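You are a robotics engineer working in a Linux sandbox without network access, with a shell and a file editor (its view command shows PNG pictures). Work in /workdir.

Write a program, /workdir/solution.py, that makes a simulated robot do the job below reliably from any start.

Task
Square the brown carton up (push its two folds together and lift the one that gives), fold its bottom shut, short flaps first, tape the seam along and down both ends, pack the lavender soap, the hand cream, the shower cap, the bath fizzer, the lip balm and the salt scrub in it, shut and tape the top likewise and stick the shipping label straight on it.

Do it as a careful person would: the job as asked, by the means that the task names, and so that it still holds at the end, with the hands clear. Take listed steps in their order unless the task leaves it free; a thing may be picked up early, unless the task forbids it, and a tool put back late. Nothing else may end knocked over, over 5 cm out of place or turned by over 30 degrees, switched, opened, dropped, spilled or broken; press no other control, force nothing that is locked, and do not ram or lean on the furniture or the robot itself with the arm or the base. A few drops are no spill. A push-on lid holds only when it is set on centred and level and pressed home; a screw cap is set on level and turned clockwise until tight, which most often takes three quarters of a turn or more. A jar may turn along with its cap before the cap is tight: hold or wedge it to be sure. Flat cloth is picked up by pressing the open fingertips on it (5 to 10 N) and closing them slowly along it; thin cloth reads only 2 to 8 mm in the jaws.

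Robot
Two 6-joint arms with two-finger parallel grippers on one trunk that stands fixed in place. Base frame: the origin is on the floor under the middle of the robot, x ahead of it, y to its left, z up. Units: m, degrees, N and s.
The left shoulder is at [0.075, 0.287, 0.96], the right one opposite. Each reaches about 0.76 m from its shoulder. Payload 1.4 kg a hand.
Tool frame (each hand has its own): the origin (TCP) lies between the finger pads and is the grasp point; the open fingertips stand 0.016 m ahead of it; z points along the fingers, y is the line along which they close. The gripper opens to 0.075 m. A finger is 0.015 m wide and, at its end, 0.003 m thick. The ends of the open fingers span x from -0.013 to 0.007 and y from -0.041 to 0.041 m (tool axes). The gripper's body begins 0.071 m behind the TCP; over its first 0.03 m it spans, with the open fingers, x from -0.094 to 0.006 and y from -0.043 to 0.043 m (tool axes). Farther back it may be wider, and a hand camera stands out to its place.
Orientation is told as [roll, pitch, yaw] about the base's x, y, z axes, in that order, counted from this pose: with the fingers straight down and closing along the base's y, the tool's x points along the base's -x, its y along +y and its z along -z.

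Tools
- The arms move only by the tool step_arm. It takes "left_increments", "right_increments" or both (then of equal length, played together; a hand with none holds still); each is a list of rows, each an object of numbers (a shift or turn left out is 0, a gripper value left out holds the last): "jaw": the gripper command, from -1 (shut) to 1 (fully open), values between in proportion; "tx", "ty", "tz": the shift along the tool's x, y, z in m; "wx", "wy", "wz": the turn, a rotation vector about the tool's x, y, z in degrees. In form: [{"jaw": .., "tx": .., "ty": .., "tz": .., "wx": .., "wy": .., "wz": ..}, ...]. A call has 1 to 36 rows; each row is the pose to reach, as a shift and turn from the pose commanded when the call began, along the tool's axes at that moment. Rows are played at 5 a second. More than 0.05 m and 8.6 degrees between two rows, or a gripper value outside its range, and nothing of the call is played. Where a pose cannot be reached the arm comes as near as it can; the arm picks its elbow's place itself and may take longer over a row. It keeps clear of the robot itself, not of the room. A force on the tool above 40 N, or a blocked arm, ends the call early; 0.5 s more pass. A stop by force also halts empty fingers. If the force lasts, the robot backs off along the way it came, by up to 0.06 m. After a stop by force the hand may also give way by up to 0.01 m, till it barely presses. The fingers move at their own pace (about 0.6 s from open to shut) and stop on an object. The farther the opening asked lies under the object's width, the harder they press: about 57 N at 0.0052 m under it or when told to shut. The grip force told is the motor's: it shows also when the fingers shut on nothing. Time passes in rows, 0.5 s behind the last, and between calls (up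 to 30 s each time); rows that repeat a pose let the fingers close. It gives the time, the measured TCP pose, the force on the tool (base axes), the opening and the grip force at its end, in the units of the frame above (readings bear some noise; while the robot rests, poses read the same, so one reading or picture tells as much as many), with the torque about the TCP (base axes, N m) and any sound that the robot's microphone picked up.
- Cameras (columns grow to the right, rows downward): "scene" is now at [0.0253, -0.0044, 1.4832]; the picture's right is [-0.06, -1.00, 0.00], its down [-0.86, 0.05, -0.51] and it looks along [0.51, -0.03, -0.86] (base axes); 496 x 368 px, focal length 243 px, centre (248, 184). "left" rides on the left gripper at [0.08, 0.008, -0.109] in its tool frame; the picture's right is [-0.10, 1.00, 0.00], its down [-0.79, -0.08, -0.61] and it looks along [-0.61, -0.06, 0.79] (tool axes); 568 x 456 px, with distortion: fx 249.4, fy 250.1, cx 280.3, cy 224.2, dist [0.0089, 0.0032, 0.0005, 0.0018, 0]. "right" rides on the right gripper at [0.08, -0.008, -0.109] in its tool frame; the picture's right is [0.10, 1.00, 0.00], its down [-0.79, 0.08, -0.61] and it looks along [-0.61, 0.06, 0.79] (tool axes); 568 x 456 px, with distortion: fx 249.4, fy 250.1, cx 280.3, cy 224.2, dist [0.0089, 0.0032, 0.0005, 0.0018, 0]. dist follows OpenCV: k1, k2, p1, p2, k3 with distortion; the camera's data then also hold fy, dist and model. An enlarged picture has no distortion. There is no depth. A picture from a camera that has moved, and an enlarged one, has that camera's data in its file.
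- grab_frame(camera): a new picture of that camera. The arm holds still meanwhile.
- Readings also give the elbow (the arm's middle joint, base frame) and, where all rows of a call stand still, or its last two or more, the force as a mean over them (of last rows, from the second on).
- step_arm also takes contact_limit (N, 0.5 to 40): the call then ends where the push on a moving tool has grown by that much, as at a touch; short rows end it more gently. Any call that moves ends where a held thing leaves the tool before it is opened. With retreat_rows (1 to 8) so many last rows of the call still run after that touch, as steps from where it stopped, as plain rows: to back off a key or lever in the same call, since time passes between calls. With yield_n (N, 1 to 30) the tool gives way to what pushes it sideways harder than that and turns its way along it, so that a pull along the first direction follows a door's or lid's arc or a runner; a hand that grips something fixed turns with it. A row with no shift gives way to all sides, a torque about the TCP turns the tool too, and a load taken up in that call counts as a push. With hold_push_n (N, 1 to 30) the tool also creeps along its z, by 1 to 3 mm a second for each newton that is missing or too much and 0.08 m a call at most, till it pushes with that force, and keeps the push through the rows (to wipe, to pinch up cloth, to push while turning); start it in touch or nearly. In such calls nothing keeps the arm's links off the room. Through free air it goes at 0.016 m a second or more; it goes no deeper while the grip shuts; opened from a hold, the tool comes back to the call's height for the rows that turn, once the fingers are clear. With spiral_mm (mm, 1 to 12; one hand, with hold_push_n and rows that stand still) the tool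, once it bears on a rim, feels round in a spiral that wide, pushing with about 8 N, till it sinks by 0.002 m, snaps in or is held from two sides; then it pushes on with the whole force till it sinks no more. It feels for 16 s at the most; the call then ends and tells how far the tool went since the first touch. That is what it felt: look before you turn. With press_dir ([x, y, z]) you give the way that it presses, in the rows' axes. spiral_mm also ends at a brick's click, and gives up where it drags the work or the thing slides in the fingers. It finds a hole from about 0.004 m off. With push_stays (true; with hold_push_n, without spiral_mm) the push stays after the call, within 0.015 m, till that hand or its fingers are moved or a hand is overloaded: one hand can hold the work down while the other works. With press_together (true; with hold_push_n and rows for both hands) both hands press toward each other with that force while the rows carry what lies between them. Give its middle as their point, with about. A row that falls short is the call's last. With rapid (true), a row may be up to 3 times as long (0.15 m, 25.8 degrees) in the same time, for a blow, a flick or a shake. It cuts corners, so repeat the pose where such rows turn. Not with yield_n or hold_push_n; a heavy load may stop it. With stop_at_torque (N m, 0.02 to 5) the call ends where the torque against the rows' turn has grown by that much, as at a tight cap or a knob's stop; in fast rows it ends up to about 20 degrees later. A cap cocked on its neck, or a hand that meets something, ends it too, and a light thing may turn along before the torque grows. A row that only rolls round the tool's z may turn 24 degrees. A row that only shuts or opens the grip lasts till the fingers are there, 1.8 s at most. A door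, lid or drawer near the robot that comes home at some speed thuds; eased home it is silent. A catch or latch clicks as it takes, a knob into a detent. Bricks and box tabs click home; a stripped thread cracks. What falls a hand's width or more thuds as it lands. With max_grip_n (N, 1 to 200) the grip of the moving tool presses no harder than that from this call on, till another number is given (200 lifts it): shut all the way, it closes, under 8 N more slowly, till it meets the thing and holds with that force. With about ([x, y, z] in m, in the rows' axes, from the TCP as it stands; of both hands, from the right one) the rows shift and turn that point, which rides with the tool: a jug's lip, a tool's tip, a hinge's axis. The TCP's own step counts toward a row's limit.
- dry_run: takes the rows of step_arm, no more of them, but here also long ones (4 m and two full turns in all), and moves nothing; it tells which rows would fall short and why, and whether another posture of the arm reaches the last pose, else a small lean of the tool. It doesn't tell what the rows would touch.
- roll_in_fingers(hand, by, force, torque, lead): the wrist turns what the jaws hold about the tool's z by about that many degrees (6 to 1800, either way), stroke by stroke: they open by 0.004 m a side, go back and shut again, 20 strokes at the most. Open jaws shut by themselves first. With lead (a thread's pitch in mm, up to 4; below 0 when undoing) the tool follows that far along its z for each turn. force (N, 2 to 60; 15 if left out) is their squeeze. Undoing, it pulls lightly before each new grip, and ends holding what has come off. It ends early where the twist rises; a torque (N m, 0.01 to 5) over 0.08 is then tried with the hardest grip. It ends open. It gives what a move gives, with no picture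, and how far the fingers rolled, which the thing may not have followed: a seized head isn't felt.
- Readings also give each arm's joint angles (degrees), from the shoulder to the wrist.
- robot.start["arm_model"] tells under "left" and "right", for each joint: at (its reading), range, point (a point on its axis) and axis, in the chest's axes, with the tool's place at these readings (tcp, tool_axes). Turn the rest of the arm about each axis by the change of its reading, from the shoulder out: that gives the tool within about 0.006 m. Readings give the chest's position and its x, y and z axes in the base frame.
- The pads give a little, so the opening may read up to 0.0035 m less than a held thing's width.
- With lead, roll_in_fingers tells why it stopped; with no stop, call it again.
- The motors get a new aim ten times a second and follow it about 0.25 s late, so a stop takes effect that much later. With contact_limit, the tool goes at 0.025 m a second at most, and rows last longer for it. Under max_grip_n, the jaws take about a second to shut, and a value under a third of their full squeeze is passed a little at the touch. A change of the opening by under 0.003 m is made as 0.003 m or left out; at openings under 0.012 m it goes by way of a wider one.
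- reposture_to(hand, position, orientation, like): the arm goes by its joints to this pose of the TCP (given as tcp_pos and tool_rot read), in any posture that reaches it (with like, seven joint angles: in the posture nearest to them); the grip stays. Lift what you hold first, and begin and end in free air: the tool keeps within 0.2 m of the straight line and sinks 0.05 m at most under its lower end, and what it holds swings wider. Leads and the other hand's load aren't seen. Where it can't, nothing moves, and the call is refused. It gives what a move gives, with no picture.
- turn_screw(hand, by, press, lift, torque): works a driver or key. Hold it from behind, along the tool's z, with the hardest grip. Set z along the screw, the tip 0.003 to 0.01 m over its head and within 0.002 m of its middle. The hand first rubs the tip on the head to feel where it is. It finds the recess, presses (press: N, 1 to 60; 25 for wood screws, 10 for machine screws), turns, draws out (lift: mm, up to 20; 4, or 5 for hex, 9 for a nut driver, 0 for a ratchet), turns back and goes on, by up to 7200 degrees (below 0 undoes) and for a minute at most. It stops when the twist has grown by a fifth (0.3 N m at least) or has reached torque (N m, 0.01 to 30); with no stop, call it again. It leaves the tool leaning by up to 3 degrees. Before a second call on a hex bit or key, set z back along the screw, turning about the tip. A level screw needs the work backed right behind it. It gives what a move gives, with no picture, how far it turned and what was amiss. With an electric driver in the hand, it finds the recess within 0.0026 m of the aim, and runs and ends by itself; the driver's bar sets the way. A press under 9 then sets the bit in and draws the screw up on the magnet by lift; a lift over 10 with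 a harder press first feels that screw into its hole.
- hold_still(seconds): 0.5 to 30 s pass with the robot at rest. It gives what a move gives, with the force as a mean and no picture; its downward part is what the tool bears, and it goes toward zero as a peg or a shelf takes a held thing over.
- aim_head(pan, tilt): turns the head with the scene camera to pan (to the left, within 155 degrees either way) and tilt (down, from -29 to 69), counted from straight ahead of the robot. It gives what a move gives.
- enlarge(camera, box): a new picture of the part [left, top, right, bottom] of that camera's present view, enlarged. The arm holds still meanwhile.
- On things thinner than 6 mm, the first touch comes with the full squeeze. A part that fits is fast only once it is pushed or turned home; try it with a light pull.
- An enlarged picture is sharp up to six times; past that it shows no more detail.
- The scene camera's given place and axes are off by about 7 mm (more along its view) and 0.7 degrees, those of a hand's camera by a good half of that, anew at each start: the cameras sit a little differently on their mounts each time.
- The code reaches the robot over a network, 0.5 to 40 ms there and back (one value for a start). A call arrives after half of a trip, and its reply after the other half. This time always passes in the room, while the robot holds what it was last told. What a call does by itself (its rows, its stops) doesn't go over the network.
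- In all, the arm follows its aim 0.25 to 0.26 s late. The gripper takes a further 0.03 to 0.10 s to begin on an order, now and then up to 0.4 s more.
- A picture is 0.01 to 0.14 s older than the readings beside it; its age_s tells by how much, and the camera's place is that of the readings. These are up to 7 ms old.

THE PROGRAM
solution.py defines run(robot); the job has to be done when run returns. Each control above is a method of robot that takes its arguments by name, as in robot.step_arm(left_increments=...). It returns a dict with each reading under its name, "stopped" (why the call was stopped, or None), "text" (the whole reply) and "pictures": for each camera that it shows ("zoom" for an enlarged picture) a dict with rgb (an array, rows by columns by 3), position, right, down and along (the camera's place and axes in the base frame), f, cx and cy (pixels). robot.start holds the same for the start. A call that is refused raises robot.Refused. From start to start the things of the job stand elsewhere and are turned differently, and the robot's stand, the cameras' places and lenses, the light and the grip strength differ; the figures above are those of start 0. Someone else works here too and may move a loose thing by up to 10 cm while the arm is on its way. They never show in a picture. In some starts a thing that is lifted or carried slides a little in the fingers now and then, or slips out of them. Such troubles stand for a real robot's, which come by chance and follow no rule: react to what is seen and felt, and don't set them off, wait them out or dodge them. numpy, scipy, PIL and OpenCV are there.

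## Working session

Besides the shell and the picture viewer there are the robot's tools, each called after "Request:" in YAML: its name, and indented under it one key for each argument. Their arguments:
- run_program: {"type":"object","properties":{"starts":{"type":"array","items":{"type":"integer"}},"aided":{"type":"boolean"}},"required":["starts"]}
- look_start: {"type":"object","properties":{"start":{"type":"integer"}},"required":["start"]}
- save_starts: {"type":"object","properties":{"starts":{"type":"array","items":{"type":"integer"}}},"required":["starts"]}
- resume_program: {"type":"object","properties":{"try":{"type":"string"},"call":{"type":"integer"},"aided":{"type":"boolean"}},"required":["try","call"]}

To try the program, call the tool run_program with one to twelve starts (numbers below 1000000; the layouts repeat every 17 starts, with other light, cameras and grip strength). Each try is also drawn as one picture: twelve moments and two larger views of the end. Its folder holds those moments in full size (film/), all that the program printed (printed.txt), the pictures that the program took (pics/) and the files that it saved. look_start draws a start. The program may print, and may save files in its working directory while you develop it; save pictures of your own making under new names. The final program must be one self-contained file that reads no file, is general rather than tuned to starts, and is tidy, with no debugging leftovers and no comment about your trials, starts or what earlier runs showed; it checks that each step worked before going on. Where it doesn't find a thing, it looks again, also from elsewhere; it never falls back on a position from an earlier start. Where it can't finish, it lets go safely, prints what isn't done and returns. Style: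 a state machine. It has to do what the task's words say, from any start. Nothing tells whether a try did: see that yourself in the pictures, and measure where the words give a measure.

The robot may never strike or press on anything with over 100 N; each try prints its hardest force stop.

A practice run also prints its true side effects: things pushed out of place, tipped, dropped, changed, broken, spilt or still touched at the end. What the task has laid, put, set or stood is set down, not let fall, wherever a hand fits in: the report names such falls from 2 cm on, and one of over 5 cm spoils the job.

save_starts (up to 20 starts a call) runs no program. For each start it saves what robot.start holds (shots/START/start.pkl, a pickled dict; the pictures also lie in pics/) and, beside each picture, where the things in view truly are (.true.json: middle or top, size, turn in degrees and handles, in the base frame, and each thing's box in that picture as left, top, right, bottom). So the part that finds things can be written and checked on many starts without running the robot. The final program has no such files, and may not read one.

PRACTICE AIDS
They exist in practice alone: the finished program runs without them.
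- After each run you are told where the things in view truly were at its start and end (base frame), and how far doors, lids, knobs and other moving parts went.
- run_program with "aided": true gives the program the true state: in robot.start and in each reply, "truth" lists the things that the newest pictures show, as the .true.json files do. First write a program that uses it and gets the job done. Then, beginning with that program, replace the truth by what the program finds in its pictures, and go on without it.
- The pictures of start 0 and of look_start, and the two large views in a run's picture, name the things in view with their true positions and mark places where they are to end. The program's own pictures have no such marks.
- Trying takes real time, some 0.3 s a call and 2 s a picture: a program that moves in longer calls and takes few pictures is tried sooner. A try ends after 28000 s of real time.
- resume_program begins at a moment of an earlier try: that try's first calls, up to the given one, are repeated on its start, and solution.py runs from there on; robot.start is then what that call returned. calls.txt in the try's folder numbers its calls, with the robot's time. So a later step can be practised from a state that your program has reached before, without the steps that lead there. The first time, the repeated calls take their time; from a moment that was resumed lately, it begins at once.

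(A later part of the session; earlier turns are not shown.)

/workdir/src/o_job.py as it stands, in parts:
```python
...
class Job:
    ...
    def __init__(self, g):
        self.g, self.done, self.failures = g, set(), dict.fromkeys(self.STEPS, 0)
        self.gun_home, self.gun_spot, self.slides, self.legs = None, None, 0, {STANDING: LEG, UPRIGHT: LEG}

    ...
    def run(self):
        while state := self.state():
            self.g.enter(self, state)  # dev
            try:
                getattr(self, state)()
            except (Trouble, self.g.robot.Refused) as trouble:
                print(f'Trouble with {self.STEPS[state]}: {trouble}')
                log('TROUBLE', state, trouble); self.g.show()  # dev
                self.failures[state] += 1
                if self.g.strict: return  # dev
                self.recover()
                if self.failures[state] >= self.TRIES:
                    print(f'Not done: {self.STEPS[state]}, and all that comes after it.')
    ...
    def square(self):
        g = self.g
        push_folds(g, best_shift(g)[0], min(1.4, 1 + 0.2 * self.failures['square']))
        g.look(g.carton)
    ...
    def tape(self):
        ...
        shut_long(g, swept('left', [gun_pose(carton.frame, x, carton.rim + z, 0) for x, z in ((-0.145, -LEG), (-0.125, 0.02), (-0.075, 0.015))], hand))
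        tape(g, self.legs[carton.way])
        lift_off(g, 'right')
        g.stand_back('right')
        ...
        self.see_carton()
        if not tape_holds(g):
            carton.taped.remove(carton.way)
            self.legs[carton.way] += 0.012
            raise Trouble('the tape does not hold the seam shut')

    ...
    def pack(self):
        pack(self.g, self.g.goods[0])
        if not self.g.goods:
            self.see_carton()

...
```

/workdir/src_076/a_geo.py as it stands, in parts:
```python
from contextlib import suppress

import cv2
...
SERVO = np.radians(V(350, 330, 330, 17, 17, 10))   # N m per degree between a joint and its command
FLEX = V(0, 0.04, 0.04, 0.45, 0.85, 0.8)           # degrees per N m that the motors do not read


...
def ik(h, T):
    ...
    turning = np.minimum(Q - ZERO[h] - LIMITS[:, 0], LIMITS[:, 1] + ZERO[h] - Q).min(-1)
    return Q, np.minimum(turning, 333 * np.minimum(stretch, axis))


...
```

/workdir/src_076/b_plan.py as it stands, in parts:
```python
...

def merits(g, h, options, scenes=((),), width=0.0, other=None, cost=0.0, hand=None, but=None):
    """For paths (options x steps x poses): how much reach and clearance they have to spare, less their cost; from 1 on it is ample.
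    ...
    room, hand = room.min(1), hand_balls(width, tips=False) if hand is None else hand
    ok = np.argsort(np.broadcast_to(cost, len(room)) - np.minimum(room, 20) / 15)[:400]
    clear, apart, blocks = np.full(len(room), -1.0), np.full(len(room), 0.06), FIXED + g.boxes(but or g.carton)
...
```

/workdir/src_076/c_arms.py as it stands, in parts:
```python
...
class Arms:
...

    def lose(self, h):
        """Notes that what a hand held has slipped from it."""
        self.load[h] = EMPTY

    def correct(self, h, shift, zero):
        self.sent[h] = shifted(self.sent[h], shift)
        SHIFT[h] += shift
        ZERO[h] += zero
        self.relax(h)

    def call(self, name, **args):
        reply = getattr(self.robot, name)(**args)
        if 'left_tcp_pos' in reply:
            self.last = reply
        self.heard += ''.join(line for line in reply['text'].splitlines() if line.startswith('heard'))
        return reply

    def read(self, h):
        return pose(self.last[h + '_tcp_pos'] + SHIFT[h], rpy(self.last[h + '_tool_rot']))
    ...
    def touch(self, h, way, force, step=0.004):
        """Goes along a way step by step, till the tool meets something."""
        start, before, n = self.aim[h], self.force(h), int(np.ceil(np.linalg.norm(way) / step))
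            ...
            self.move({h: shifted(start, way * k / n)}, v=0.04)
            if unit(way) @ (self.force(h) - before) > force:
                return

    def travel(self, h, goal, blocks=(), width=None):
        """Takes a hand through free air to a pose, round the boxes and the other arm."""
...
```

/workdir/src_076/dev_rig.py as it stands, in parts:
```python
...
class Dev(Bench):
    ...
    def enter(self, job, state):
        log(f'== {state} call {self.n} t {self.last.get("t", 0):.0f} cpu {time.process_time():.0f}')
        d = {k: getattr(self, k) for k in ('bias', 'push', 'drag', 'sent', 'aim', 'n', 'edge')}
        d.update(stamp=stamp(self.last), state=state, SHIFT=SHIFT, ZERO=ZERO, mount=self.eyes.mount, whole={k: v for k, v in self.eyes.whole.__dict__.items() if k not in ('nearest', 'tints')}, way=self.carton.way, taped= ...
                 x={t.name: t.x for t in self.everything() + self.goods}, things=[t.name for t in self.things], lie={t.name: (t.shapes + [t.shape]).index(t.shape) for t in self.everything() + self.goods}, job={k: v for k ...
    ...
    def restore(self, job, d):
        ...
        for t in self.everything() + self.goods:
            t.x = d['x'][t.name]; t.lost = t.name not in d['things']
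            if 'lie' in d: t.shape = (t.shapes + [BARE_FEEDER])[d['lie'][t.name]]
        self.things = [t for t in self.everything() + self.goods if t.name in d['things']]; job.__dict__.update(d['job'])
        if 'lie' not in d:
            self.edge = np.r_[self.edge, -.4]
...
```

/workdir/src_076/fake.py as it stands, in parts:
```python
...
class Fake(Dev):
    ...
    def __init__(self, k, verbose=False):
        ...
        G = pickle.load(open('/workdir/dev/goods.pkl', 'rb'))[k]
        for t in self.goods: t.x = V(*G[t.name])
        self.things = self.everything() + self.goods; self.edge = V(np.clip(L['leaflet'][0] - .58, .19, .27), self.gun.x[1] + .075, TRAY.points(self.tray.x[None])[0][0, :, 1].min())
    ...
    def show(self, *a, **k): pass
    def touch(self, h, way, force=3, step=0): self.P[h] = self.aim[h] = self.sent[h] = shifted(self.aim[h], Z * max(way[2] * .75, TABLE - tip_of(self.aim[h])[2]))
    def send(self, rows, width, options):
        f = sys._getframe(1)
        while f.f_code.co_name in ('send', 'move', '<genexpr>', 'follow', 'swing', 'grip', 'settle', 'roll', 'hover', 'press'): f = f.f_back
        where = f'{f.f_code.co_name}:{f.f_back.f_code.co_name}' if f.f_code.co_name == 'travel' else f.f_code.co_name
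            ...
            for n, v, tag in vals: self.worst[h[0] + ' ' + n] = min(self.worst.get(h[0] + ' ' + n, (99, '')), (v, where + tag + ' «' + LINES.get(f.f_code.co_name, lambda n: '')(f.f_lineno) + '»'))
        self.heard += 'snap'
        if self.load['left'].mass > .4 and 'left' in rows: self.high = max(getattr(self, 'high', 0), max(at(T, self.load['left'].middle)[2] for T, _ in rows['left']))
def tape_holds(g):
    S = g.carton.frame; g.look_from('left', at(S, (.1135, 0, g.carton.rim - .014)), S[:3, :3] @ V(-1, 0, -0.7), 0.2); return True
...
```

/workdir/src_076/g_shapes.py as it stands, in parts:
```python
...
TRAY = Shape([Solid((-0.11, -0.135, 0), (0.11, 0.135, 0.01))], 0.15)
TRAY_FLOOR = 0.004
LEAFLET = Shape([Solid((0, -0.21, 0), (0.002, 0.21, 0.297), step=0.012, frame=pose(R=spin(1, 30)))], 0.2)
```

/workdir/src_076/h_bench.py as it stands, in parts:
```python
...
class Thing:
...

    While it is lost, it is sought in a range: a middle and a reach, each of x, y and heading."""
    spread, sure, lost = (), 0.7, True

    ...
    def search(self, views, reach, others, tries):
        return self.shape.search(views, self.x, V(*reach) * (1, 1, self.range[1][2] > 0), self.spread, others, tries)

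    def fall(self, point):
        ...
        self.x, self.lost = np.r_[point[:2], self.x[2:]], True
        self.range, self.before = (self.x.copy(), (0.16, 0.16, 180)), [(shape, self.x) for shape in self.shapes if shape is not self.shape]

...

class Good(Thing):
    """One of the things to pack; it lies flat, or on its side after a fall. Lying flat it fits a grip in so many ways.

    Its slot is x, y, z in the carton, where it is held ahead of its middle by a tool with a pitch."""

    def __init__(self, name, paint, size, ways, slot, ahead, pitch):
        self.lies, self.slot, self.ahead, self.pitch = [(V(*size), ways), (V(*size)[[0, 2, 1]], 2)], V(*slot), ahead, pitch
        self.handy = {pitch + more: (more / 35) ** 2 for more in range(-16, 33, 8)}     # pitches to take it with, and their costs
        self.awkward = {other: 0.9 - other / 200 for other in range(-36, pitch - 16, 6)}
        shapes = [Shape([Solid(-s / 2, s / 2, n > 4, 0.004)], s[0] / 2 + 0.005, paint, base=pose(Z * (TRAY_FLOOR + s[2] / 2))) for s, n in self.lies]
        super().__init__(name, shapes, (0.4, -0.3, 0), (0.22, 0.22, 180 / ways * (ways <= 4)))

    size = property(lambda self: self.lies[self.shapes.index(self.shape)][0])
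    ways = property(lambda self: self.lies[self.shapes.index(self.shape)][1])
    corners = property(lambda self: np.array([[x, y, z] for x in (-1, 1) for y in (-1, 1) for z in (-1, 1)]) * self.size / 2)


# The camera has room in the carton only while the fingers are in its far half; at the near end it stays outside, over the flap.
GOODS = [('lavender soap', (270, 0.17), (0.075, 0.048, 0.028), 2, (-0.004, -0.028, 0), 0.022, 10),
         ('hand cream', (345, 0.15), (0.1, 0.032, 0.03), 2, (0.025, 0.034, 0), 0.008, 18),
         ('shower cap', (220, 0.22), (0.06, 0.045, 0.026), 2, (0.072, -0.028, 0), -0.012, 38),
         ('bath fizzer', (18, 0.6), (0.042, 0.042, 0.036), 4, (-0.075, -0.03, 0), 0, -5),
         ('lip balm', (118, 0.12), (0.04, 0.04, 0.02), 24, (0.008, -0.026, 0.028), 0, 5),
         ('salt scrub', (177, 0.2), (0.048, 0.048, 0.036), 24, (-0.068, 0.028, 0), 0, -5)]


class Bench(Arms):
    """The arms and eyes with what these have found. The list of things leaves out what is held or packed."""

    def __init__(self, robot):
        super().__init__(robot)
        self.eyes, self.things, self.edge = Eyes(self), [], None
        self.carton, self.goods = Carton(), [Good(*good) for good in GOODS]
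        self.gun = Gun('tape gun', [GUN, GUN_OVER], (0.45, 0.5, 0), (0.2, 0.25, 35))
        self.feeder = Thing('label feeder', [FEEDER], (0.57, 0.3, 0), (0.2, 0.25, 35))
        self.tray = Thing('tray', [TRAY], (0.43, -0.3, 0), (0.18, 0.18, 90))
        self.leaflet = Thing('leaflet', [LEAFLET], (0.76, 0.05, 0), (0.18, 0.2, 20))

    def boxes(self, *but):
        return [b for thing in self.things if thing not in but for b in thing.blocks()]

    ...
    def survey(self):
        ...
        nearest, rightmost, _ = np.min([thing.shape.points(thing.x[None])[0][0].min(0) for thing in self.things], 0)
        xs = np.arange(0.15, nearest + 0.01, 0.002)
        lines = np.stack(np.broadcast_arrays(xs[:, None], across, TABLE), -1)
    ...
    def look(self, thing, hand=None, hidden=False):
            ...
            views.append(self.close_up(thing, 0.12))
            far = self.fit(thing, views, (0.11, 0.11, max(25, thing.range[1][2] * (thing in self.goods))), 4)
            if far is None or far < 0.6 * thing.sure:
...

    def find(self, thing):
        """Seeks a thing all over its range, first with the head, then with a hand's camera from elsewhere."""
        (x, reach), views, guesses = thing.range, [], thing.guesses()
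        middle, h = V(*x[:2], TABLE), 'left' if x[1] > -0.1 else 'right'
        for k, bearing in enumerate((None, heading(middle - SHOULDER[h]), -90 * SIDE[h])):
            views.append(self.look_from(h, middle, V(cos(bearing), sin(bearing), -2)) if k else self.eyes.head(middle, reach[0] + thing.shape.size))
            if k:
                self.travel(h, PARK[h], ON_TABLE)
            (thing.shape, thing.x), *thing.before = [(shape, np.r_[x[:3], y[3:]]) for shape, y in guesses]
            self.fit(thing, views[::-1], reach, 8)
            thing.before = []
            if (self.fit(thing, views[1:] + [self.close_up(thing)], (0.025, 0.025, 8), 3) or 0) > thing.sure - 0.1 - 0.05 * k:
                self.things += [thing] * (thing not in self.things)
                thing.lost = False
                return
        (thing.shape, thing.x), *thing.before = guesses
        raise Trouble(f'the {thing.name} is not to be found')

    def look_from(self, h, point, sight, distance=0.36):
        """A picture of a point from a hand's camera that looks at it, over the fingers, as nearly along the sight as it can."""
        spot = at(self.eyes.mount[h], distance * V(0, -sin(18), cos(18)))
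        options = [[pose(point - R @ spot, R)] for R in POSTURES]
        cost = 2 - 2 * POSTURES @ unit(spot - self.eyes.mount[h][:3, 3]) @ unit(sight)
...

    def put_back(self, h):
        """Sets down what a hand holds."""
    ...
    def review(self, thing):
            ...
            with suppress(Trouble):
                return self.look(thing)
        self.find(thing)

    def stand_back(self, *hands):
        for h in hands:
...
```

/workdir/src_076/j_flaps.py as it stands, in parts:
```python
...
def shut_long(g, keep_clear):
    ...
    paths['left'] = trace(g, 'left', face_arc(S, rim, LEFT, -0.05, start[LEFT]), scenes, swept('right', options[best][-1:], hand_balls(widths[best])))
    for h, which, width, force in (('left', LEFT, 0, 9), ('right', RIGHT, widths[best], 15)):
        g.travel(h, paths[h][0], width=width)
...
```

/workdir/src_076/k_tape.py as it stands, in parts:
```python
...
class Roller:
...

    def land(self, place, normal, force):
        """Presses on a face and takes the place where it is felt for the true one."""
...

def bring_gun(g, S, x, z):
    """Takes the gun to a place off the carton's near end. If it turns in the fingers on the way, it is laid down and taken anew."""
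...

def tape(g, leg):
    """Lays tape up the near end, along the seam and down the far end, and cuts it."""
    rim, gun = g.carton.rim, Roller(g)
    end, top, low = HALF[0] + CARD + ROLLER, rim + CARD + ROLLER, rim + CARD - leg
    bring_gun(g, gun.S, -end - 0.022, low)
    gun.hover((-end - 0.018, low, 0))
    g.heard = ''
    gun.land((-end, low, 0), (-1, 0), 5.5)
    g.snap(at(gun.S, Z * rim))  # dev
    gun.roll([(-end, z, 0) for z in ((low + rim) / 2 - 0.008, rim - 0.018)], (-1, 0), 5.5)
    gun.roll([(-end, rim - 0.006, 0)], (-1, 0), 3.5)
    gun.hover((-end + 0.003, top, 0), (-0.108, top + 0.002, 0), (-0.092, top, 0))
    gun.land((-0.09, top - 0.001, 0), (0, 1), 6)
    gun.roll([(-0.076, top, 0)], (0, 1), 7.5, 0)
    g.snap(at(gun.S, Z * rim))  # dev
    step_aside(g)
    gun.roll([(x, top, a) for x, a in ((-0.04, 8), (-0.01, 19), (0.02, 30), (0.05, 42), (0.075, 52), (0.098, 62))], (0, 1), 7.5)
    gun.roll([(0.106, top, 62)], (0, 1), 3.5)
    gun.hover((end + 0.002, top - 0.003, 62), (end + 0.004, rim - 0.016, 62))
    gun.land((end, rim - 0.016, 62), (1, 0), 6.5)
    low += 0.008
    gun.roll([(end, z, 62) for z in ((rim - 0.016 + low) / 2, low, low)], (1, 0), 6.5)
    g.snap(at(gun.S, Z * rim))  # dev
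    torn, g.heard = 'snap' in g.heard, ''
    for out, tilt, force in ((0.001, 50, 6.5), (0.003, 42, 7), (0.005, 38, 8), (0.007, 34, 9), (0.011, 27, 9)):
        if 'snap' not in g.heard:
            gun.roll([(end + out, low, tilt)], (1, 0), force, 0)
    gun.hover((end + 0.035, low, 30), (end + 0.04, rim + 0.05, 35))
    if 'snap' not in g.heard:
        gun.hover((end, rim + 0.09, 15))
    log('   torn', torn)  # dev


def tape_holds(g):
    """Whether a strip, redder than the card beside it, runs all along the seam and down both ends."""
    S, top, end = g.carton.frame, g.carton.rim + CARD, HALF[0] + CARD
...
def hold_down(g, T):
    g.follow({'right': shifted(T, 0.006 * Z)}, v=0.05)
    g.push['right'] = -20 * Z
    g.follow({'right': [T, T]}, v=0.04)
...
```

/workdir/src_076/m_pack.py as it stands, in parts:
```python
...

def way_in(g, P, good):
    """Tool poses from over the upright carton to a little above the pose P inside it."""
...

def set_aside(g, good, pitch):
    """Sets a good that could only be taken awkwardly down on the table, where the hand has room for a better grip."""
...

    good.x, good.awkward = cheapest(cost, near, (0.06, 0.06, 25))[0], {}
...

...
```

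```bash
cd /workdir; awk '/^== tape call 726/{p=1} /^== (peel)/{p=0} p' runs/076_start6/log.txt | grep -v "choose\|trace\|snap $\|shut\|\] gun" | sed -e 's/ | r .*//' | cut -c1-140 | sed -n 30,135p
```

```text
   call 796 | heard: rip
[796] [-0.04   0.118  8.   ] l [-31   2 120] e[ 9  2 -2] 2d F[ 2 -2 -7] w22
   call 797 | heard: rip
[797] [-0.01   0.118 19.   ] l [ -9   1 120] e[ 2  1 -2] 1d F[ 2 -1 -6] w22
   call 798 | heard: rip
[798] [ 0.02   0.118 30.   ] l [ 19   0 119] e[-1  0 -3] 0d F[ 3 -1 -7] w22
[799] [ 0.05   0.118 42.   ] l [ 46   2 118] e[-4  2 -3] 1d F[ 3 -2 -9] w22
[800] [ 0.075  0.118 52.   ] l [ 74   1 118] e[-1  1 -4] 1d F[ 1 -1 -8] w22
   call 801 | heard: rip
[801] [ 0.098  0.118 62.   ] l [ 98   0 118] e[ 0  0 -4] 0d F[ 4 -1 -9] w22
   call 802 | heard: rip
[802] [ 0.106  0.118 62.   ] l [111  -2 117] e[ 5 -2 -5] 1d F[ 4 -2 -4] w22
[803] ('hover', (np.float64(0.1295), 0.0868, 62)) l [130  -1  90] e[ 1 -1  0] 0d F[ 2 -1 -1] w22
[804] [ 0.126  0.087 62.   ] l [125   0  90] e[0 0 0] 0d F[-5  1  0] w22
[805] [ 0.126  0.087 62.   ] l [126  -1  90] e[ 1 -1  0] 0d F[-7  3  1] w22
[806] [ 0.126  0.087 62.   ] l [126   0  91] e[1 0 1] 0d F[-3  0  1] w22
[807] [ 0.126  0.078 62.   ] l [126  -1  84] e[ 0 -1  2] 0d F[-3  0 -2] w22
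[808] [ 0.126  0.069 62.   ] l [126  -2  75] e[ 0 -2  2] 0d F[-6  1 -3] w22
[809] [ 0.126  0.069 62.   ] l [126  -1  74] e[ 0 -1  1] 0d F[-6 -1 -1] w22
      [810] snap 414 15 34 89 90 90 90 90
[811] [ 0.126  0.069 50.   ] l [118   2  75] e[-10   2   2] 3d F[-8  1  1] w22
[812] [ 0.128  0.069 42.   ] l [117   3  75] e[-12   3   2] 1d F[-8  0  1] w22
   call 813 | heard: snap
[813] [ 0.13   0.069 38.   ] l [118   3  75] e[-13   3   3] 1d F[-10  -1  -1] w22
[815] ('hover', (np.float64(0.1655), 0.1528, 35)) l [167  -1 157] e[ 1 -1  1] 1d F[-2  1  1] w22
   torn False
      [826] see carton: 411 11 35 90 90 90 90 90 r0.53 n271 | true 407 10 35 89 90 90 90 90
      [827] see carton: 411 11 35 90 90 90 90 90 r0.54 n542 | true 407 10 35 89 90 90 90 90
   tape [0.53 0.52 0.5  0.49 0.47 0.47 0.45 0.45 0.45 0.46 0.46 0.44] [1.03 1.04 1.04 1.03 1.03 1.02 1.04 1.03 1.04 1.04 1.06 1.04]
   tape [0.53 0.52 0.56] [1.3  1.25 1.25]
   tape [0.96 1.01 1.01] [1.03 1.04 1.02]
[830]  l [497  91 893] e[-2 -1  1] 0d F[ 4 -2  0] w47
      [833] see label feeder: 637 228 21 r0.88 n189 | true 640 229 21
      [834] see carton: 411 11 36 90 33 88 80 61 r0.55 n327 | true 408 11 35 90 nan nan nan nan
      [835] see carton: 411 11 36 90 33 88 80 61 r0.56 n654 | true 408 11 35 90 nan nan nan nan
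      [836] see tray: 441 -376 22 r0.79 n165 
      [837] see leaflet: 805 -64 11 r0.85 n240 
      [838] see tape gun: 500 407 -58 r0.85 n275 
== tape call 838 t 1125 cpu 157
      [840] see carton: 411 12 36 90 29 84 72 75 r0.61 n156 | true 407 10 35 89 90 90 90 90
      [846] snap 407 10 35 89 90 90 90 90
      [852] snap 407 10 35 89 90 90 90 90
      [857] see tape gun: 500 407 -58 r0.86 n173 | true 500 409 -58
   slip [-3 -1] -3.8 rate [ 0.83 73.  ] roller [-2  0  9]
   slip [-2 -2] -3.4 rate [ 0.78 75.  ] roller [-2  0  9]
[868] ('hover', (np.float64(-0.1435), 0.04930000000000001, 0)) l [-143    2   47] e[ 1  2 -2] 1d F[ 0 -2 -2] w22
[869] [-0.126  0.049  0.   ] l [-126    0   47] e[ 0  0 -2] 1d F[ 4  1 -1] w22
   call 870 | heard: rip
[870] [-0.126  0.049  0.   ] l [-127    1   47] e[-2  1 -2] 1d F[6 0 1] w22
[871] [-0.126  0.049  0.   ] l [-127    0   49] e[-2  0  0] 0d F[5 2 1] w22
      [872] snap 407 10 35 89 90 90 nan 90
   call 873 | heard: snap, rip
[873] [-0.126  0.068  0.   ] l [-128   -2   70] e[ 0 -2  2] 1d F[4 1 3] w22
[874] [-0.126  0.085  0.   ] l [-128   -2   86] e[-1 -2  1] 1d F[7 0 3] w22
   call 875 | heard: rip
[875] [-0.126  0.097  0.   ] l [-126   -1   99] e[ 1 -1  2] 1d F[3 0 4] w22
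[876] ('hover', (-0.092, 0.1183, 0)) l [-93  -1 121] e[ 1 -1  2] 0d F[0 1 0] w22
   call 877 | heard: rip
[877] [-0.09   0.117  0.   ] l [-93  -4 120] e[-1 -4  3] 1d F[ 0 -2 -2] w22
[878] [-0.09   0.117  0.   ] l [-94  -2 121] e[-2 -2  4] 1d F[ 1  2 -7] w22
[879] [-0.09   0.117  0.   ] l [-93  -2 121] e[-2 -2  4] 1d F[ 0 -1 -4] w22
[880] [-0.076  0.118  0.   ] l [-84  -2 121] e[-6 -2 -1] 1d F[ 1 -1 -6] w22
      [881] snap 407 10 35 89 90 90 90 90
   call 887 | heard: rip
[887] [-0.04   0.118  8.   ] l [-33   1 120] e[ 8  1 -2] 2d F[  2  -2 -10] w22
   call 888 | heard: rip
[888] [-0.01   0.118 19.   ] l [ -5  -1 120] e[ 6 -1 -2] 1d F[ 2 -2 -5] w22
   call 889 | heard: rip
[889] [ 0.02   0.118 30.   ] l [ 19   1 119] e[ 1  1 -3] 0d F[ 2 -2 -6] w22
   call 890 | heard: rip
[890] [ 0.05   0.118 42.   ] l [ 46   2 119] e[-2  2 -3] 0d F[ 3 -3 -8] w22
   call 891 | heard: rip
[891] [ 0.075  0.118 52.   ] l [ 72   1 119] e[-2  1 -3] 1d F[ 3 -3 -8] w22
   call 892 | heard: rip
[892] [ 0.098  0.118 62.   ] l [ 98  -1 119] e[ 2 -1 -3] 0d F[ 3 -2 -8] w22
[893] [ 0.106  0.118 62.   ] l [107  -2 118] e[ 2 -2 -4] 1d F[ 0  0 -3] w22
[894] ('hover', (np.float64(0.1295), 0.0868, 62)) l [129   0  91] e[1 0 0] 1d F[ 4 -2 -2] w22
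[895] [ 0.126  0.087 62.   ] l [124   0  90] e[1 0 0] 1d F[-7  2  2] w22
   call 896 | heard: rip
[896] [ 0.126  0.087 62.   ] l [124   0  89] e[ 1  0 -1] 0d F[-4  1  2] w22
[897] [ 0.126  0.087 62.   ] l [124  -1  89] e[ 1 -1 -1] 0d F[-8  1  1] w22
   call 898 | heard: rip
[898] [ 0.126  0.072 62.   ] l [124  -1  77] e[ 0 -1  1] 0d F[-4 -1 -2] w22
   call 899 | heard: rip
[899] [ 0.126  0.057 62.   ] l [125  -2  60] e[ 0 -2 -1] 1d F[-4 -2  0] w22
[900] [ 0.126  0.057 62.   ] l [126  -3  60] e[ 1 -3 -1] 1d F[-6  0  0] w22
      [901] snap 407 10 35 89 90 90 90 90
[902] [ 0.126  0.057 50.   ] l [116   4  65] e[-9  4  4] 3d F[-9  2  2] w22
   call 903 | heard: snap
[903] [ 0.128  0.057 42.   ] l [115   5  64] e[-13   5   3] 2d F[-10   2   1] w22
[905] ('hover', (np.float64(0.1655), 0.1528, 35)) l [167  -1 157] e[ 2 -1  1] 1d F[ 1 -1  1] w22
   torn True
      [916] see carton: 403 7 37 90 90 90 90 90 r0.52 n264 | true 400 6 37 89 90 90 90 90
      [917] see carton: 403 7 37 90 90 90 90 90 r0.53 n528 | true 400 6 37 89 90 90 90 90
   tape [0.54 0.52 0.5  0.5  0.48 0.47 0.45 0.45 0.44 0.45 0.46 0.46] [1.04 1.04 1.03 1.03 1.03 1.03 1.03 1.03 1.02 1.03 1.05 1.05]
   tape [0.61 0.57 0.58] [1.42 1.26 1.26]
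   tape [0.37 0.38 0.37] [1.07 1.06 1.06]
```

```bash
cd /workdir/src; cp ../dev/ed.py /tmp/ed.py; cat > /tmp/e1.py <<'EOF'
exec(open('/tmp/ed.py').read())
# guard
sub('a_geo.py', "FLEX = V(0, 0.04, 0.04, 0.45, 0.85, 0.8)           # degrees per N m that the motors do not read\n",
 "FLEX = V(0, 0.04, 0.04, 0.45, 0.85, 0.8)           # degrees per N m that the motors do not read\n"
 "GUARDED = V((-0.052, 0, -0.103), (-0.021, 0, -0.043))     # the robot keeps these points of a tool 6.5 cm from the plate that the arms stand on\n")
sub('a_geo.py', "    return Q, np.minimum(turning, 333 * np.minimum(stretch, axis))\n",
 "    guarded = T[..., None, :3, 3] + GUARDED @ np.swapaxes(R, -1, -2) - SHIFT[h] - 0.876 * Z\n"
 "    guard = np.linalg.norm(np.maximum(np.abs(guarded) - (0.157, 0.425, 0.04), 0), axis=-1).min(-1) - 0.065\n"
 "    return Q, np.min([turning, 333 * stretch, 333 * axis, 1000 * guard], 0)\n")
sub('b_plan.py', "np.minimum(room, 20) / 15)[:400]", "np.minimum(room, 20) / 15)[:most]")
sub('b_plan.py', "cost=0.0, hand=None, but=None):", "cost=0.0, hand=None, but=None, most=400):")
# touch tells
sub('c_arms.py', '"""Goes along a way step by step, till the tool meets something."""', '"""Goes along a way step by step, till the tool meets something; tells whether it has."""')
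sub('c_arms.py', "> force:\n                return\n", "> force:\n                return True\n        return False\n")
# goods
between('h_bench.py', "class Good(Thing):", "class Bench(Arms):", '''class Good(Thing):
    """One of the things to pack. Each of its lies is its size along x, y, z and the number of ways in which it then fits a grip across y.

    A slot is x, y, z in the carton, where it is held ahead of its middle by a tool with a pitch. It bears a squeeze (N)."""

    def __init__(self, name, paint, size, ways, squeeze, ahead, pitch, *slots):
        self.squeeze, self.ahead, self.pitch, self.slots = squeeze, ahead, pitch, V(*slots)
        self.handy = {pitch + more: (more / 35) ** 2 for more in range(-16, 33, 8)}     # pitches to take it with, and their costs
        self.awkward = {other: 0.9 - other / 200 for other in range(-36, pitch - 16, 6)}
        self.pitches, (long, wide, high) = self.handy | self.awkward, size
        self.lies = [(V(*size), ways), (V(long, high, wide), 2), (V(wide, high, long), 2)][:2 + (wide < long < 0.08)]
        solids = [Solid(-s / 2, s / 2, step=0.004) for s, _ in self.lies]
        if ways > 4:
            solids = [Solid(-V(*size) / 2, V(*size) / 2, True, 0.004, pose(R=spin(0, deg))) for deg in (0, 90)]
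        shapes = [Shape([solid], long / 2 + 0.005, paint, partial(propped, TRAY_FLOOR + s[2] / 2)) for solid, (s, _) in zip(solids, self.lies)]
        super().__init__(name, shapes, (0.4, -0.3, 0, 0, 0, 0), (0.22, 0.22, 180))

    size = property(lambda self: self.lies[self.shapes.index(self.shape)][0])
    ways = property(lambda self: self.lies[self.shapes.index(self.shape)][1])
    corners = property(lambda self: np.array([[x, y, z] for x in (-1, 1) for y in (-1, 1) for z in (-1, 1)]) * self.size / 2)

    def search(self, views, reach, others, tries):
        return super().search(views, (*reach[:2], min(reach[2], 180 / self.ways * (self.ways <= 4))), others, tries)

    def fall(self, point):
        self.x[3:] = 0
        super().fall(point)
        self.spread, self.looks, self.pitches = (0.007, 9, 9), 2, self.handy | self.awkward

    def lay(self, x):
        """Notes that it is to lie level at x, where a handy grip has room."""
        self.x, self.spread, self.pitches = np.r_[x, 0, 0, 0], (), self.handy


# The camera has room in the carton only while the fingers are in its far half; at the near end it stays outside, over the flap.
GOODS = [('lavender soap', (270, 0.17), (0.075, 0.048, 0.028), 2, 32, 0.022, 10, (-0.004, -0.028, 0)),
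         ('hand cream', (345, 0.15), (0.1, 0.032, 0.03), 2, 21, 0.008, 18, (0.025, 0.034, 0)),
         ('shower cap', (220, 0.22), (0.06, 0.045, 0.026), 2, 21, -0.012, 38, (0.072, -0.028, 0)),
         ('bath fizzer', (18, 0.6), (0.042, 0.042, 0.036), 4, 32, 0, -5, (-0.075, -0.03, 0)),
         ('lip balm', (118, 0.12), (0.04, 0.04, 0.02), 24, 32, 0, 5, (0.008, -0.026, 0.028), (0.008, 0.03, 0.03)),
         ('salt scrub', (177, 0.2), (0.048, 0.048, 0.036), 24, 32, 0, -5, (-0.068, 0.028, 0))]


''')
sub('a_geo.py', "from contextlib import suppress\n", "from collections import Counter\nfrom contextlib import suppress\nfrom functools import partial\n")
sub('g_shapes.py', "TRAY_FLOOR = 0.004\n", "TRAY_FLOOR = 0.004\n")
open('g_shapes.py', 'a').write('''

def propped(height, x):
    """Frames of a solid with its middle at a height. The measures: x, y, heading, how much higher it lies, and its two tilts."""
    return (flat(*x.T[:3], TABLE + height + x[:, 3]) @ pose(np.zeros((len(x), 3)), spin(0, x[:, 4]) @ spin(1, x[:, 5])))[:, None]


''')
sub('h_bench.py', '''While it is lost, it is sought in a range: a middle and a reach, each of x, y and heading."""
    spread, sure, lost = (), 0.7, True''', '''While it is lost, it is sought in a range (a middle and a reach, each of x, y and heading) with at least so many looks."""
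    spread, sure, lost, looks = (), 0.7, True, 1''')
sub('h_bench.py', "return self.shape.search(views, self.x, V(*reach) * (1, 1, self.range[1][2] > 0), self.spread, others, tries)", "return self.shape.search(views, self.x, reach, self.spread, others, tries)")
sub('h_bench.py', "(0.16, 0.16, 180)), [", "(0.2, 0.2, 180)), [")
sub('h_bench.py', "        self.eyes, self.things, self.edge = Eyes(self), [], None\n", "        self.eyes, self.things, self.edge = Eyes(self), [], None\n        self.heap = 0.036       # how high the things in the carton may reach\n")
sub('h_bench.py', "np.arange(0.15, nearest + 0.01, 0.002)", "np.arange(0.15, max(nearest, 0.15) + 0.01, 0.002)")
sub('h_bench.py', "(0.11, 0.11, max(25, thing.range[1][2] * (thing in self.goods))), 4)", "(0.11, 0.11, 90 if thing in self.goods else 25), 4)")
between('h_bench.py', "    def find(self, thing):", "    def look_from(", '''    def find(self, thing):
        """Seeks a thing all over its range, first with the head, then with the hands' cameras from elsewhere."""
        (x, reach), views, guesses = thing.range, [], thing.guesses()
        middle, near = V(*x[:2], TABLE), 'left' if x[1] > -0.1 else 'right'
        for k, h in enumerate((None, near, near, OTHER[near])):
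            if h:
                bearing = heading(middle - SHOULDER[h]) if k == 1 else -90 * SIDE[h]
                views.append(self.look_from(h, middle, V(cos(bearing), sin(bearing), -2)))
                self.travel(h, PARK[h], ON_TABLE)
            else:
                views.append(self.eyes.head(middle, reach[0] + thing.shape.size))
            (thing.shape, thing.x), *thing.before = [(shape, np.r_[x[:3], y[3:]]) for shape, y in guesses]
            self.fit(thing, views[::-1], reach, 8)
            thing.before = []
            if (self.fit(thing, views[1:] + [self.close_up(thing)], (0.025, 0.025, 8), 3) or 0) > thing.sure - 0.1 - 0.05 * min(k, 2) and len(views) >= thing.looks:
                self.things += [thing] * (thing not in self.things)
                thing.lost = False
                return
        (thing.shape, thing.x), *thing.before = guesses
        raise Trouble(f'the {thing.name} is not to be found')

''')
between('h_bench.py', "    def lose(self, h):", "    def put_back(", '''    def lose(self, h):
        thing, point = self.load[h].thing, at(self.tcp(h), self.load[h].middle)
        super().lose(h)
        if thing:
            thing.fall(point)
            self.things.append(thing)

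    def in_carton(self, good):
        """Whether a good is seen in the carton, or has fallen at its opening and is nowhere to be seen round it."""
        return np.all(np.abs(at(inv(self.carton.frame), good.frame[:3, 3])[:2]) < HALF + 0.03 * good.lost)

    def stow(self, good, height):
        """Notes that a good is in the carton and may reach to a height over its floor."""
        self.things = [thing for thing in self.things if thing is not good]
        self.goods.remove(good)
        self.heap = np.clip(height, self.heap, 0.08)

''')
sub('h_bench.py', "                return self.look(thing)\n        self.find(thing)", "                return self.look(thing)\n            if thing in self.goods:\n                thing.fall(thing.x)\n        self.find(thing)")
# packing
between('m_pack.py', "def way_in(", "def set_aside(", '''def way_in(g, P, good, slot, low):
    """Tool poses from over the upright carton to a low height above the pose P inside it."""
    S = g.carton.frame
    walls = [block(S @ flat(0, 0, 90 * k, 0), (HALF[k % 2], -0.09 - 0.03 * (k % 2), 0), (HALF[k % 2] + 0.02, 0.09 + 0.03 * (k % 2), RIM + FLAP)) for k in range(4)]
    ups, shares = np.linspace(RIM + FLAP + 0.012 - slot[2], low + 0.012, 4), (1, 0.6, 0.2, 0)
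    keys = [(more, back) for more in range(0, 41, 5) for back in (-0.02, 0, 0.02, 0.04)]
    options = [[shifted(about(P, P[:3, 3], S[:3, 1], -more * s), S[:3, :3] @ V(-back * s, -slot[1] / 2, up)) for up, s in zip(ups, shares)]
               for more, back in keys]
    hand = np.r_[hand_balls(good.size[1]), g.load['right'].balls]
    best = choose(g, 'right', options, [walls], hand=hand, cost=V(*[more / 200 + abs(back) for more, back in keys]))
    log('   way', keys[best], ik('right', np.array(options[best] + [P]))[1].round())  # dev
    return options[best] + [shifted(P, low * Z)]


def good_grasp(good, way, lean, pitch):
    """The tool on a good, in its frame. With an awkward pitch it takes the far end."""
    end, depth = good.size[0] / 2 - 0.012, np.clip(good.size[2] - 0.015, 0.01, 0.014)
    ahead = min(good.ahead, end) if pitch in good.handy else end
    return pose(spin(2, way) @ V(ahead, 0, good.size[2] / 2 - depth), spin(2, way) @ leaning(lean, pitch)) @ pose(-PAD)


def pick(g, good):
    """The right hand takes a good; gives the pitch with which it holds it."""
    def path(way, lean, pitch):
        T = good.frame @ good_grasp(good, way, lean, pitch)
        rise = Z if pitch in good.handy and abs(lean) < 20 else unit(Z - T[:3, 2])
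        return [shifted(T, up * rise) for up in (0.06, 0.028, 0)]

    keys = [(360 * k / good.ways, lean, pitch) for k in range(good.ways) for lean in range(-32, 33, 8) for pitch in good.pitches]
    options, opening = [path(*key) for key in keys], min(0.075, good.size[1] + 0.022)
    cost = V(*[min((lean / 25) ** 2, abs(lean) / 30) + good.pitches[pitch] for _, lean, pitch in keys])
    best = choose(g, 'right', options, width=opening, cost=cost, but=good, most=2000)
    log(good.name, keys[best])  # dev
    g.travel('right', options[best][0], width=opening)
    g.confirm(good, 'right', 0.02)
    (above, near, T), pitch = path(*keys[best]), keys[best][2]
    g.follow({'right': near}, v=0.08)
    g.follow({'right': T}, v=0.06)
    g.settle('right', near=0.002)
    g.grip('right', 0, rows=7, force=good.squeeze)
    g.show('grip', ['right'], F=good.frame); log('   squeeze', g.last['right_finger_force'])  # dev
    if abs(g.width('right') - good.size[1]) > 0.008:
        raise Trouble(f'the {good.name} is not between the fingers')
    g.take('right', good, Load(np.c_[at(inv(good_grasp(good, 0, 0, pitch)), good.corners), np.full(8, 0.005)], 0.06), T)
    g.move({'right': above}, v=0.08)
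    return pitch


''')
sub('m_pack.py', '''    good.x, good.awkward = cheapest(cost, near, (0.06, 0.06, 25))[0], {}
    log('   aside', brief(good.x), cost(good.x[None]))  # dev
    g.load['right'].home = flat(*good.x) @ tools[0][1][0]''', '''    good.lay(cheapest(cost, near, (0.06, 0.06, 25))[0])
    log('   aside', brief(good.x), cost(good.x[None, :3]))  # dev
    g.load['right'].home = flat(*good.x[:3]) @ tools[0][1][0]''')
s = open('m_pack.py').read(); s = s[:s.index('def pack(g, good):')] + '''def pack(g, good):
    """The right hand takes a good and sets it down in the carton; its last slot serves where something stands high in there."""
    pitch = pick(g, good)
    if pitch not in good.handy:
        return set_aside(g, good, pitch)
    held, slot = inv(good_grasp(good, 0, 0, pitch)), good.slots[-1 if g.heap > 0.06 else 0]
    g.look(g.carton)
    S, R = g.carton.frame, leaning(10 * np.sign(slot[1]), good.pitch)
    spot = slot - R @ held[:3, 3]
    spot[2] = slot[2] + FLOOR - (at(held, good.corners) @ R.T)[:, 2].min()
    P, low = S @ pose(spot, R), max(0.028, g.heap + 0.006 - slot[2])
    way = way_in(g, P, good, slot, low)
    g.travel('right', way[0])
    g.confirm(g.carton)
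    g.follow({'right': way[:-1]}, v=0.1)
    g.follow({'right': way[-1]}, v=0.06)
    g.settle('right')
    g.show('over', ['right'], F=S)  # dev
    if not g.touch('right', (0.016 - low) * Z, 9, 0.007):
        g.touch('right', -(0.015 + slot[2]) * Z, 4, 0.005)
    g.show('down', ['right'], F=S); g.snap(at(S, Z * .1)); log('   above slot', mm(g.tcp('right')[2, 3] - P[2, 3]))  # dev
    g.load['right'] = EMPTY
    g.stow(good, g.tcp('right')[2, 3] - P[2, 3] + slot[2] + good.size[2])
    g.grip('right', good.size[1] + 0.007)
    g.move({'right': [shifted(g.aim['right'], 0.025 * Z)] + way[-1 - (low > 0.05):0:-1]}, v=0.08)
    g.move({'right': way[0]})


'''
open('m_pack.py', 'w').write(s)
# tape
between('k_tape.py', "    def land(self", "def bring_gun(", '''    def feel(self, normal):
        """Takes the place where a face is felt for its true one."""
        n = self.S[:3, :3] @ V(normal[0], 0, normal[1])
        off = n @ self.g.error('left')
        if abs(off) > 0.018:
            raise Trouble('the roller does not meet the carton')
        self.S, self.g.bias['left'] = shifted(self.S, -off * n), self.free

    def land(self, place, normal, force):
        """Presses on a face, harder till the tape is heard to take; gives the force that this needed."""
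        self.g.heard = self.g.heard.replace('rip', '')
        for share in (0.5, 1, 1):
            self.roll([place], normal, share * force, 0)
        self.feel(normal)
        for _ in range(3):
            if 'rip' not in self.g.heard:
                force += 1.5
                self.roll([place], normal, force, 0)
                self.feel(normal)
        return force

    def step_down(self, *places):
        """Goes over the far corner; while the roller stays on top, the carton ends farther on."""
        free = self.free
        for _ in range(3):
            self.hover(*places)
            if self.g.error('left')[2] > -0.008:
                return
            self.S, self.free = shifted(self.S, 0.007 * self.S[:3, 0]), free
        raise Trouble('the roller is caught')


''')
between('k_tape.py', "def tape(g, leg):", "def tape_holds(", '''def tape(g, leg):
    """Lays tape up the near end, along the seam and down the far end, and cuts it; tells whether it has stayed in one piece."""
    rim, gun, near, above, far = g.carton.rim, Roller(g), (-1, 0), (0, 1), (1, 0)
    end, top, low = HALF[0] + CARD + ROLLER, rim + CARD + ROLLER, rim + CARD - leg
    bring_gun(g, gun.S, -end - 0.022, low)
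    gun.hover((-end - 0.018, low, 0))
    g.heard = ''
    force = gun.land((-end, low, 0), near, 6.5)
    g.snap(at(gun.S, Z * rim))  # dev
    gun.roll([(-end, z, 0) for z in np.linspace(low, rim - 0.018, 1 + round(leg / 0.018))[1:]], near, force)
    gun.feel(near)
    gun.roll([(-end, rim - 0.006, 0)], near, 3.5)
    gun.hover((-end + 0.003, top, 0), (-0.108, top + 0.002, 0), (-0.092, top, 0))
    gun.land((-0.09, top - 0.001, 0), above, 7)
    gun.roll([(-0.076, top, 0)], above, 9, 0)
    g.snap(at(gun.S, Z * rim))  # dev
    step_aside(g)
    gun.roll([(x, top, np.interp(x, (-0.062, 0.02, 0.098), (0, 30, 62))) for x in np.linspace(-0.062, 0.098, 9)], above, 9.5)
    gun.roll([(0.106, top, 62)], above, 3.5)
    gun.step_down((end + 0.003, top - 0.003, 62), (end + 0.004, rim - 0.016, 62))
    force, low = gun.land((end, rim - 0.016, 62), far, 7), low + 0.008
    gun.roll([(end, z, 62) for z in (*np.linspace(rim - 0.016, low, 1 + round(leg / 0.02))[1:], low)], far, force)
    g.snap(at(gun.S, Z * rim))  # dev
    whole, g.heard = 'snap' not in g.heard, ''
    for out, tilt, force in ((0.001, 50, 6.5), (0.003, 42, 7), (0.005, 38, 8), (0.007, 34, 9), (0.011, 27, 9)):
        if 'snap' not in g.heard:
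            gun.roll([(end + out, low, tilt)], far, force, 0)
    gun.hover((end + 0.035, low, 30), (end + 0.04, rim + 0.05, 35))
    if 'snap' not in g.heard:
        gun.hover((end, rim + 0.09, 15))
    log('   whole', whole)  # dev
    return whole


''')
sub('k_tape.py', "g.push['right'] = -20 * Z", "g.push['right'] = -24 * Z")
sub('j_flaps.py', "('right', RIGHT, widths[best], 15)", "('right', RIGHT, widths[best], 19)")
# job
sub('o_job.py', "g, set(), dict.fromkeys(self.STEPS, 0)", "g, set(), Counter()")
sub('o_job.py', '''            self.g.enter(self, state)  # dev
''', '''            self.g.enter(self, state)  # dev
            occasion = state, self.g.carton.way == UPRIGHT, len(self.g.goods)
            self.retry = self.failures[occasion]
''')
sub('o_job.py', "self.failures[state] += 1", "self.failures[occasion] += 1")
sub('o_job.py', "if self.failures[state] >= self.TRIES", "if self.failures[occasion] >= self.TRIES")
sub('o_job.py', "0.2 * self.failures['square']", "0.2 * self.retry")
sub('o_job.py', "g, set(), Counter()", "g, set(), Counter()\n        self.retry = 0          # how often the present step has failed")
sub('o_job.py', "        tape(g, self.legs[carton.way])\n", "        whole = tape(g, self.legs[carton.way])\n")
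sub('o_job.py', '''        if not tape_holds(g):
            carton.taped.remove(carton.way)
            self.legs[carton.way] += 0.012
''', '''        if not (whole or self.retry >= 2) or not tape_holds(g):
            carton.taped.remove(carton.way)
''')
sub('o_job.py', "        whole = tape(g, self.legs[carton.way])\n", "        whole = tape(g, LEG + 0.01 * self.retry)\n")
sub('o_job.py', "self.gun_home, self.gun_spot, self.slides, self.legs = None, None, 0, {STANDING: LEG, UPRIGHT: LEG}", "self.gun_home, self.gun_spot, self.slides = None, None, 0")
sub('o_job.py', '''        pack(self.g, self.g.goods[0])
        if not self.g.goods:
''', '''        g, good = self.g, self.g.goods[0]
        if g.in_carton(good):
            print(f'The {good.name} has fallen into the carton{", as far as can be told" * good.lost}.')
            g.stow(good, good.size.max())
        elif good.lost:
            g.find(good)
        else:
            pack(g, good)
        if not g.goods:
''')
# rig
sub('dev_rig.py', "for k in ('bias', 'push', 'drag', 'sent', 'aim', 'n', 'edge')}\n", "for k in ('bias', 'push', 'drag', 'sent', 'aim', 'n', 'edge', 'heap')}\n")
sub('dev_rig.py', "            t.x = d['x'][t.name]; t.lost", "            t.x = np.r_[d['x'][t.name], np.zeros(len(t.x))][:len(t.x)]; t.lost")
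sub('dev_rig.py', "job.__dict__.update(d['job'])\n", "job.__dict__.update(d['job']); job.failures = Counter(job.failures); self.heap = d.get('heap', .036)\n")
sub('fake.py', "t.x = V(*G[t.name])", "t.x = V(*G[t.name], 0, 0, 0)")
sub('fake.py', "self.heard += 'snap'", "self.heard += 'rip' + 'snap' * (abs(self.aim['left'][2, 0]) < .8 and where == 'tape' and 'whole' in f.f_locals)")
sub('fake.py', "'roll', 'hover', 'press')", "'roll', 'hover', 'press', 'land', 'step_down')")
sub('fake.py', "TABLE - tip_of(self.aim[h])[2]))", "TABLE - tip_of(self.aim[h])[2])); return False")
EOF
python3 /tmp/e1.py && ./mk.sh x3.py && cat /tmp/ed.py && ./all.sh
```

```text
def sub(f,a,b,n=1):
    f='/workdir/src/'+f; s=open(f).read(); assert s.count(a)>=1,(f,a); open(f,'w').write(s.replace(a,b) if n==0 else s.replace(a,b,n))
def between(f,a,b,new):
    f='/workdir/src/'+f; s=open(f).read(); i=s.index(a); j=s.index(b,i+1) if b else len(s); open(f,'w').write(s[:i]+new+s[j:])
Traceback (most recent call last):
  File "/workdir/src/fake.py", line 73, in <module>
    for k in sys.argv[1].split(','): dry(int(k), 'v' in sys.argv[2:], sys.argv[2:])
                                     ~~~^^^^^^^^^^^^^^^^^^^^^^^^^^^^^^^^^^^^^^^^^^^
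  File "/workdir/src/fake.py", line 65, in dry
    try: job.run()
         ~~~~~~~^^
  File "<string>", line 39, in run
  File "<string>", line 138, in tape
  File "<string>", line 104, in tape
  File "<string>", line 91, in bring_gun
  File "<string>", line 188, in travel
  File "<string>", line 202, in swing
  File "<string>", line 93, in move
  File "/workdir/src/fake.py", line 55, in send
    self.heard += 'rip' + 'snap' * (abs(self.aim['left'][2, 0]) < .8 and where == 'tape' and 'whole' in f.f_locals)
                          ~~~~~~~^~~~~~~~~~~~~~~~~~~~~~~~~~~~~~~~~~~~~~~~~~~~~~~~~~~~~~~~~~~~~~~~~~~~~~~~~~~~~~~~~~
TypeError: can't multiply sequence by non-int of type 'numpy.bool'
Traceback (most recent call last):
  File "/workdir/src/fake.py", line 73, in <module>
    for k in sys.argv[1].split(','): dry(int(k), 'v' in sys.argv[2:], sys.argv[2:])
                                     ~~~^^^^^^^^^^^^^^^^^^^^^^^^^^^^^^^^^^^^^^^^^^^
  File "/workdir/src/fake.py", line 65, in dry
    try: job.run()
         ~~~~~~~^^
  File "<string>", line 39, in run
  File "<string>", line 138, in tape
  File "<string>", line 104, in tape
  File "<string>", line 91, in bring_gun
  File "<string>", line 188, in travel
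  File "<string>", line 202, in swing
  File "<string>", line 93, in move
  File "/workdir/src/fake.py", line 55, in send
    self.heard += 'rip' + 'snap' * (abs(self.aim['left'][2, 0]) < .8 and where == 'tape' and 'whole' in f.f_locals)
                          ~~~~~~~^~~~~~~~~~~~~~~~~~~~~~~~~~~~~~~~~~~~~~~~~~~~~~~~~~~~~~~~~~~~~~~~~~~~~~~~~~~~~~~~~~
TypeError: can't multiply sequence by non-int of type 'numpy.bool'
```

```bash
cd /workdir/src; python3 - <<'EOF'
exec(open('/tmp/ed.py').read())
sub('fake.py', "(abs(self.aim['left'][2, 0]) < .8 and where == 'tape' and 'whole' in f.f_locals)", "('whole' in f.f_locals)")
EOF
./all.sh
```

```text
Traceback (most recent call last):
  File "/workdir/src/fake.py", line 73, in <module>
    for k in sys.argv[1].split(','): dry(int(k), 'v' in sys.argv[2:], sys.argv[2:])
                                     ~~~^^^^^^^^^^^^^^^^^^^^^^^^^^^^^^^^^^^^^^^^^^^
  File "/workdir/src/fake.py", line 65, in dry
    try: job.run()
         ~~~~~~~^^
  File "<string>", line 39, in run
  File "<string>", line 171, in pack
  File "<string>", line 83, in pack
  File "<string>", line 59, in pick
KeyError: 'right_finger_force'
Traceback (most recent call last):
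  File "/workdir/src/fake.py", line 73, in <module>
    for k in sys.argv[1].split(','): dry(int(k), 'v' in sys.argv[2:], sys.argv[2:])
                                     ~~~^^^^^^^^^^^^^^^^^^^^^^^^^^^^^^^^^^^^^^^^^^^
  File "/workdir/src/fake.py", line 65, in dry
    try: job.run()
         ~~~~~~~^^
  File "<string>", line 39, in run
  File "<string>", line 171, in pack
  File "<string>", line 83, in pack
  File "<string>", line 59, in pick
KeyError: 'right_finger_force'
```

```bash
cd /workdir/src; sed -i "s/g.last\['right_finger_force'\])  # dev/g.last.get('right_finger_force'))  # dev/" m_pack.py; time ./all.sh
```

```text
--- 0 high 1.08 | square 416 177 -0 | overbend 415 102 -0 | far_flap 429 12 34 | pack^ 399 -44 31 | far_flap^ 429 12 34
    near_flap: l apart 11@crease_short , r apart 11@crease_short 
    right_flap: l apart 15@leave 
--- 1 high 1.08 | square 458 125 -7 | overbend 451 65 -7 | far_flap 401 19 32 | pack^ 371 -12 30 | far_flap^ 407 15 33
--- 2 high 1.23 | square 417 232 -3 | overbend 410 112 -3 | far_flap 381 54 33 | pack^ 332 21 30 | far_flap^ 403 66 34
--- 3 high 1.08 | square 364 217 15 | overbend 396 102 15 | far_flap 375 77 33 | pack^ 317 38 17 | far_flap^ 406 84 37
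--- 4 high 1.08 | square 352 79 13 | overbend 383 -52 13 | far_flap 390 20 32 | pack^ 364 -6 30 | far_flap^ 408 -5 31
--- 5 high 1.08 | square 450 137 -8 | overbend 437 48 -8 | far_flap 429 11 34 | pack^ 398 -31 25 | far_flap^ 429 11 34
    near_flap: l apart 11@crease_short , r apart 11@crease_short 
    right_flap: l apart 15@leave 
--- 6 high 1.08 | square 422 97 -2 | overbend 421 82 -2 | far_flap 427 7 34 | pack^ 398 -42 32 | far_flap^ 427 7 34
--- 7 high 1.08 | square 417 171 -1 | overbend 417 96 -1 | far_flap 429 11 34 | pack^ 399 -26 38 | far_flap^ 429 11 34
    square: l clear 4@push_folds/tape gun 
    near_flap: l apart 11@crease_short , r apart 11@crease_short 
    right_flap: l apart 15@leave 
--- 8 high 1.08 | square 401 107 10 | overbend 406 78 10 | far_flap 390 20 32 | pack^ 364 -6 30 | far_flap^ 407 15 33
--- 9 high 1.08 | square 379 152 14 | overbend 415 7 14 | far_flap 390 20 32 | pack^ 338 16 26 | far_flap^ 407 15 33
--- 10 high 1.08 | square 394 111 9 | overbend 397 96 9 | far_flap 390 20 32 | pack^ 363 -6 31 | far_flap^ 407 15 33
--- 11 high 1.08 | square 387 107 15 | overbend 391 93 15 | far_flap 390 20 32 | pack^ 364 -6 30 | far_flap^ 407 15 33
--- 12 high 1.08 | square 440 199 -11 | overbend 423 110 -11 | far_flap 396 60 33 | pack^ 356 13 12 | far_flap^ 407 70 36
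    overbend: l room 2@overbend 
--- 13 high 1.21 | square 396 198 4 | overbend 403 108 4 | far_flap 386 51 33 | pack^ 326 28 23 | far_flap^ 407 52 35
--- 14 high 1.08 | square 421 209 -5 | overbend 413 119 -5 | far_flap 403 35 33 | pack^ 372 4 37 | far_flap^ 407 38 34
--- 15 high 1.08 | square 347 203 10 | overbend 371 70 10 | far_flap 422 57 37 | pack^ 315 38 18 | far_flap^ 422 57 37
    tip_over: l clear 4@travel:carry/label feeder 
    pack^: r clear -2@pick/bath fizzer 
--- 16 high 1.08 | square 426 134 0 | overbend 426 89 0 | far_flap 429 12 34 | pack^ 399 -44 31 | far_flap^ 429 12 34
    near_flap: l apart 11@crease_short , r apart 11@crease_short 
    right_flap: l apart 15@leave 
real	4m19.108s
user	7m40.298s
sys	0m13.080s
```

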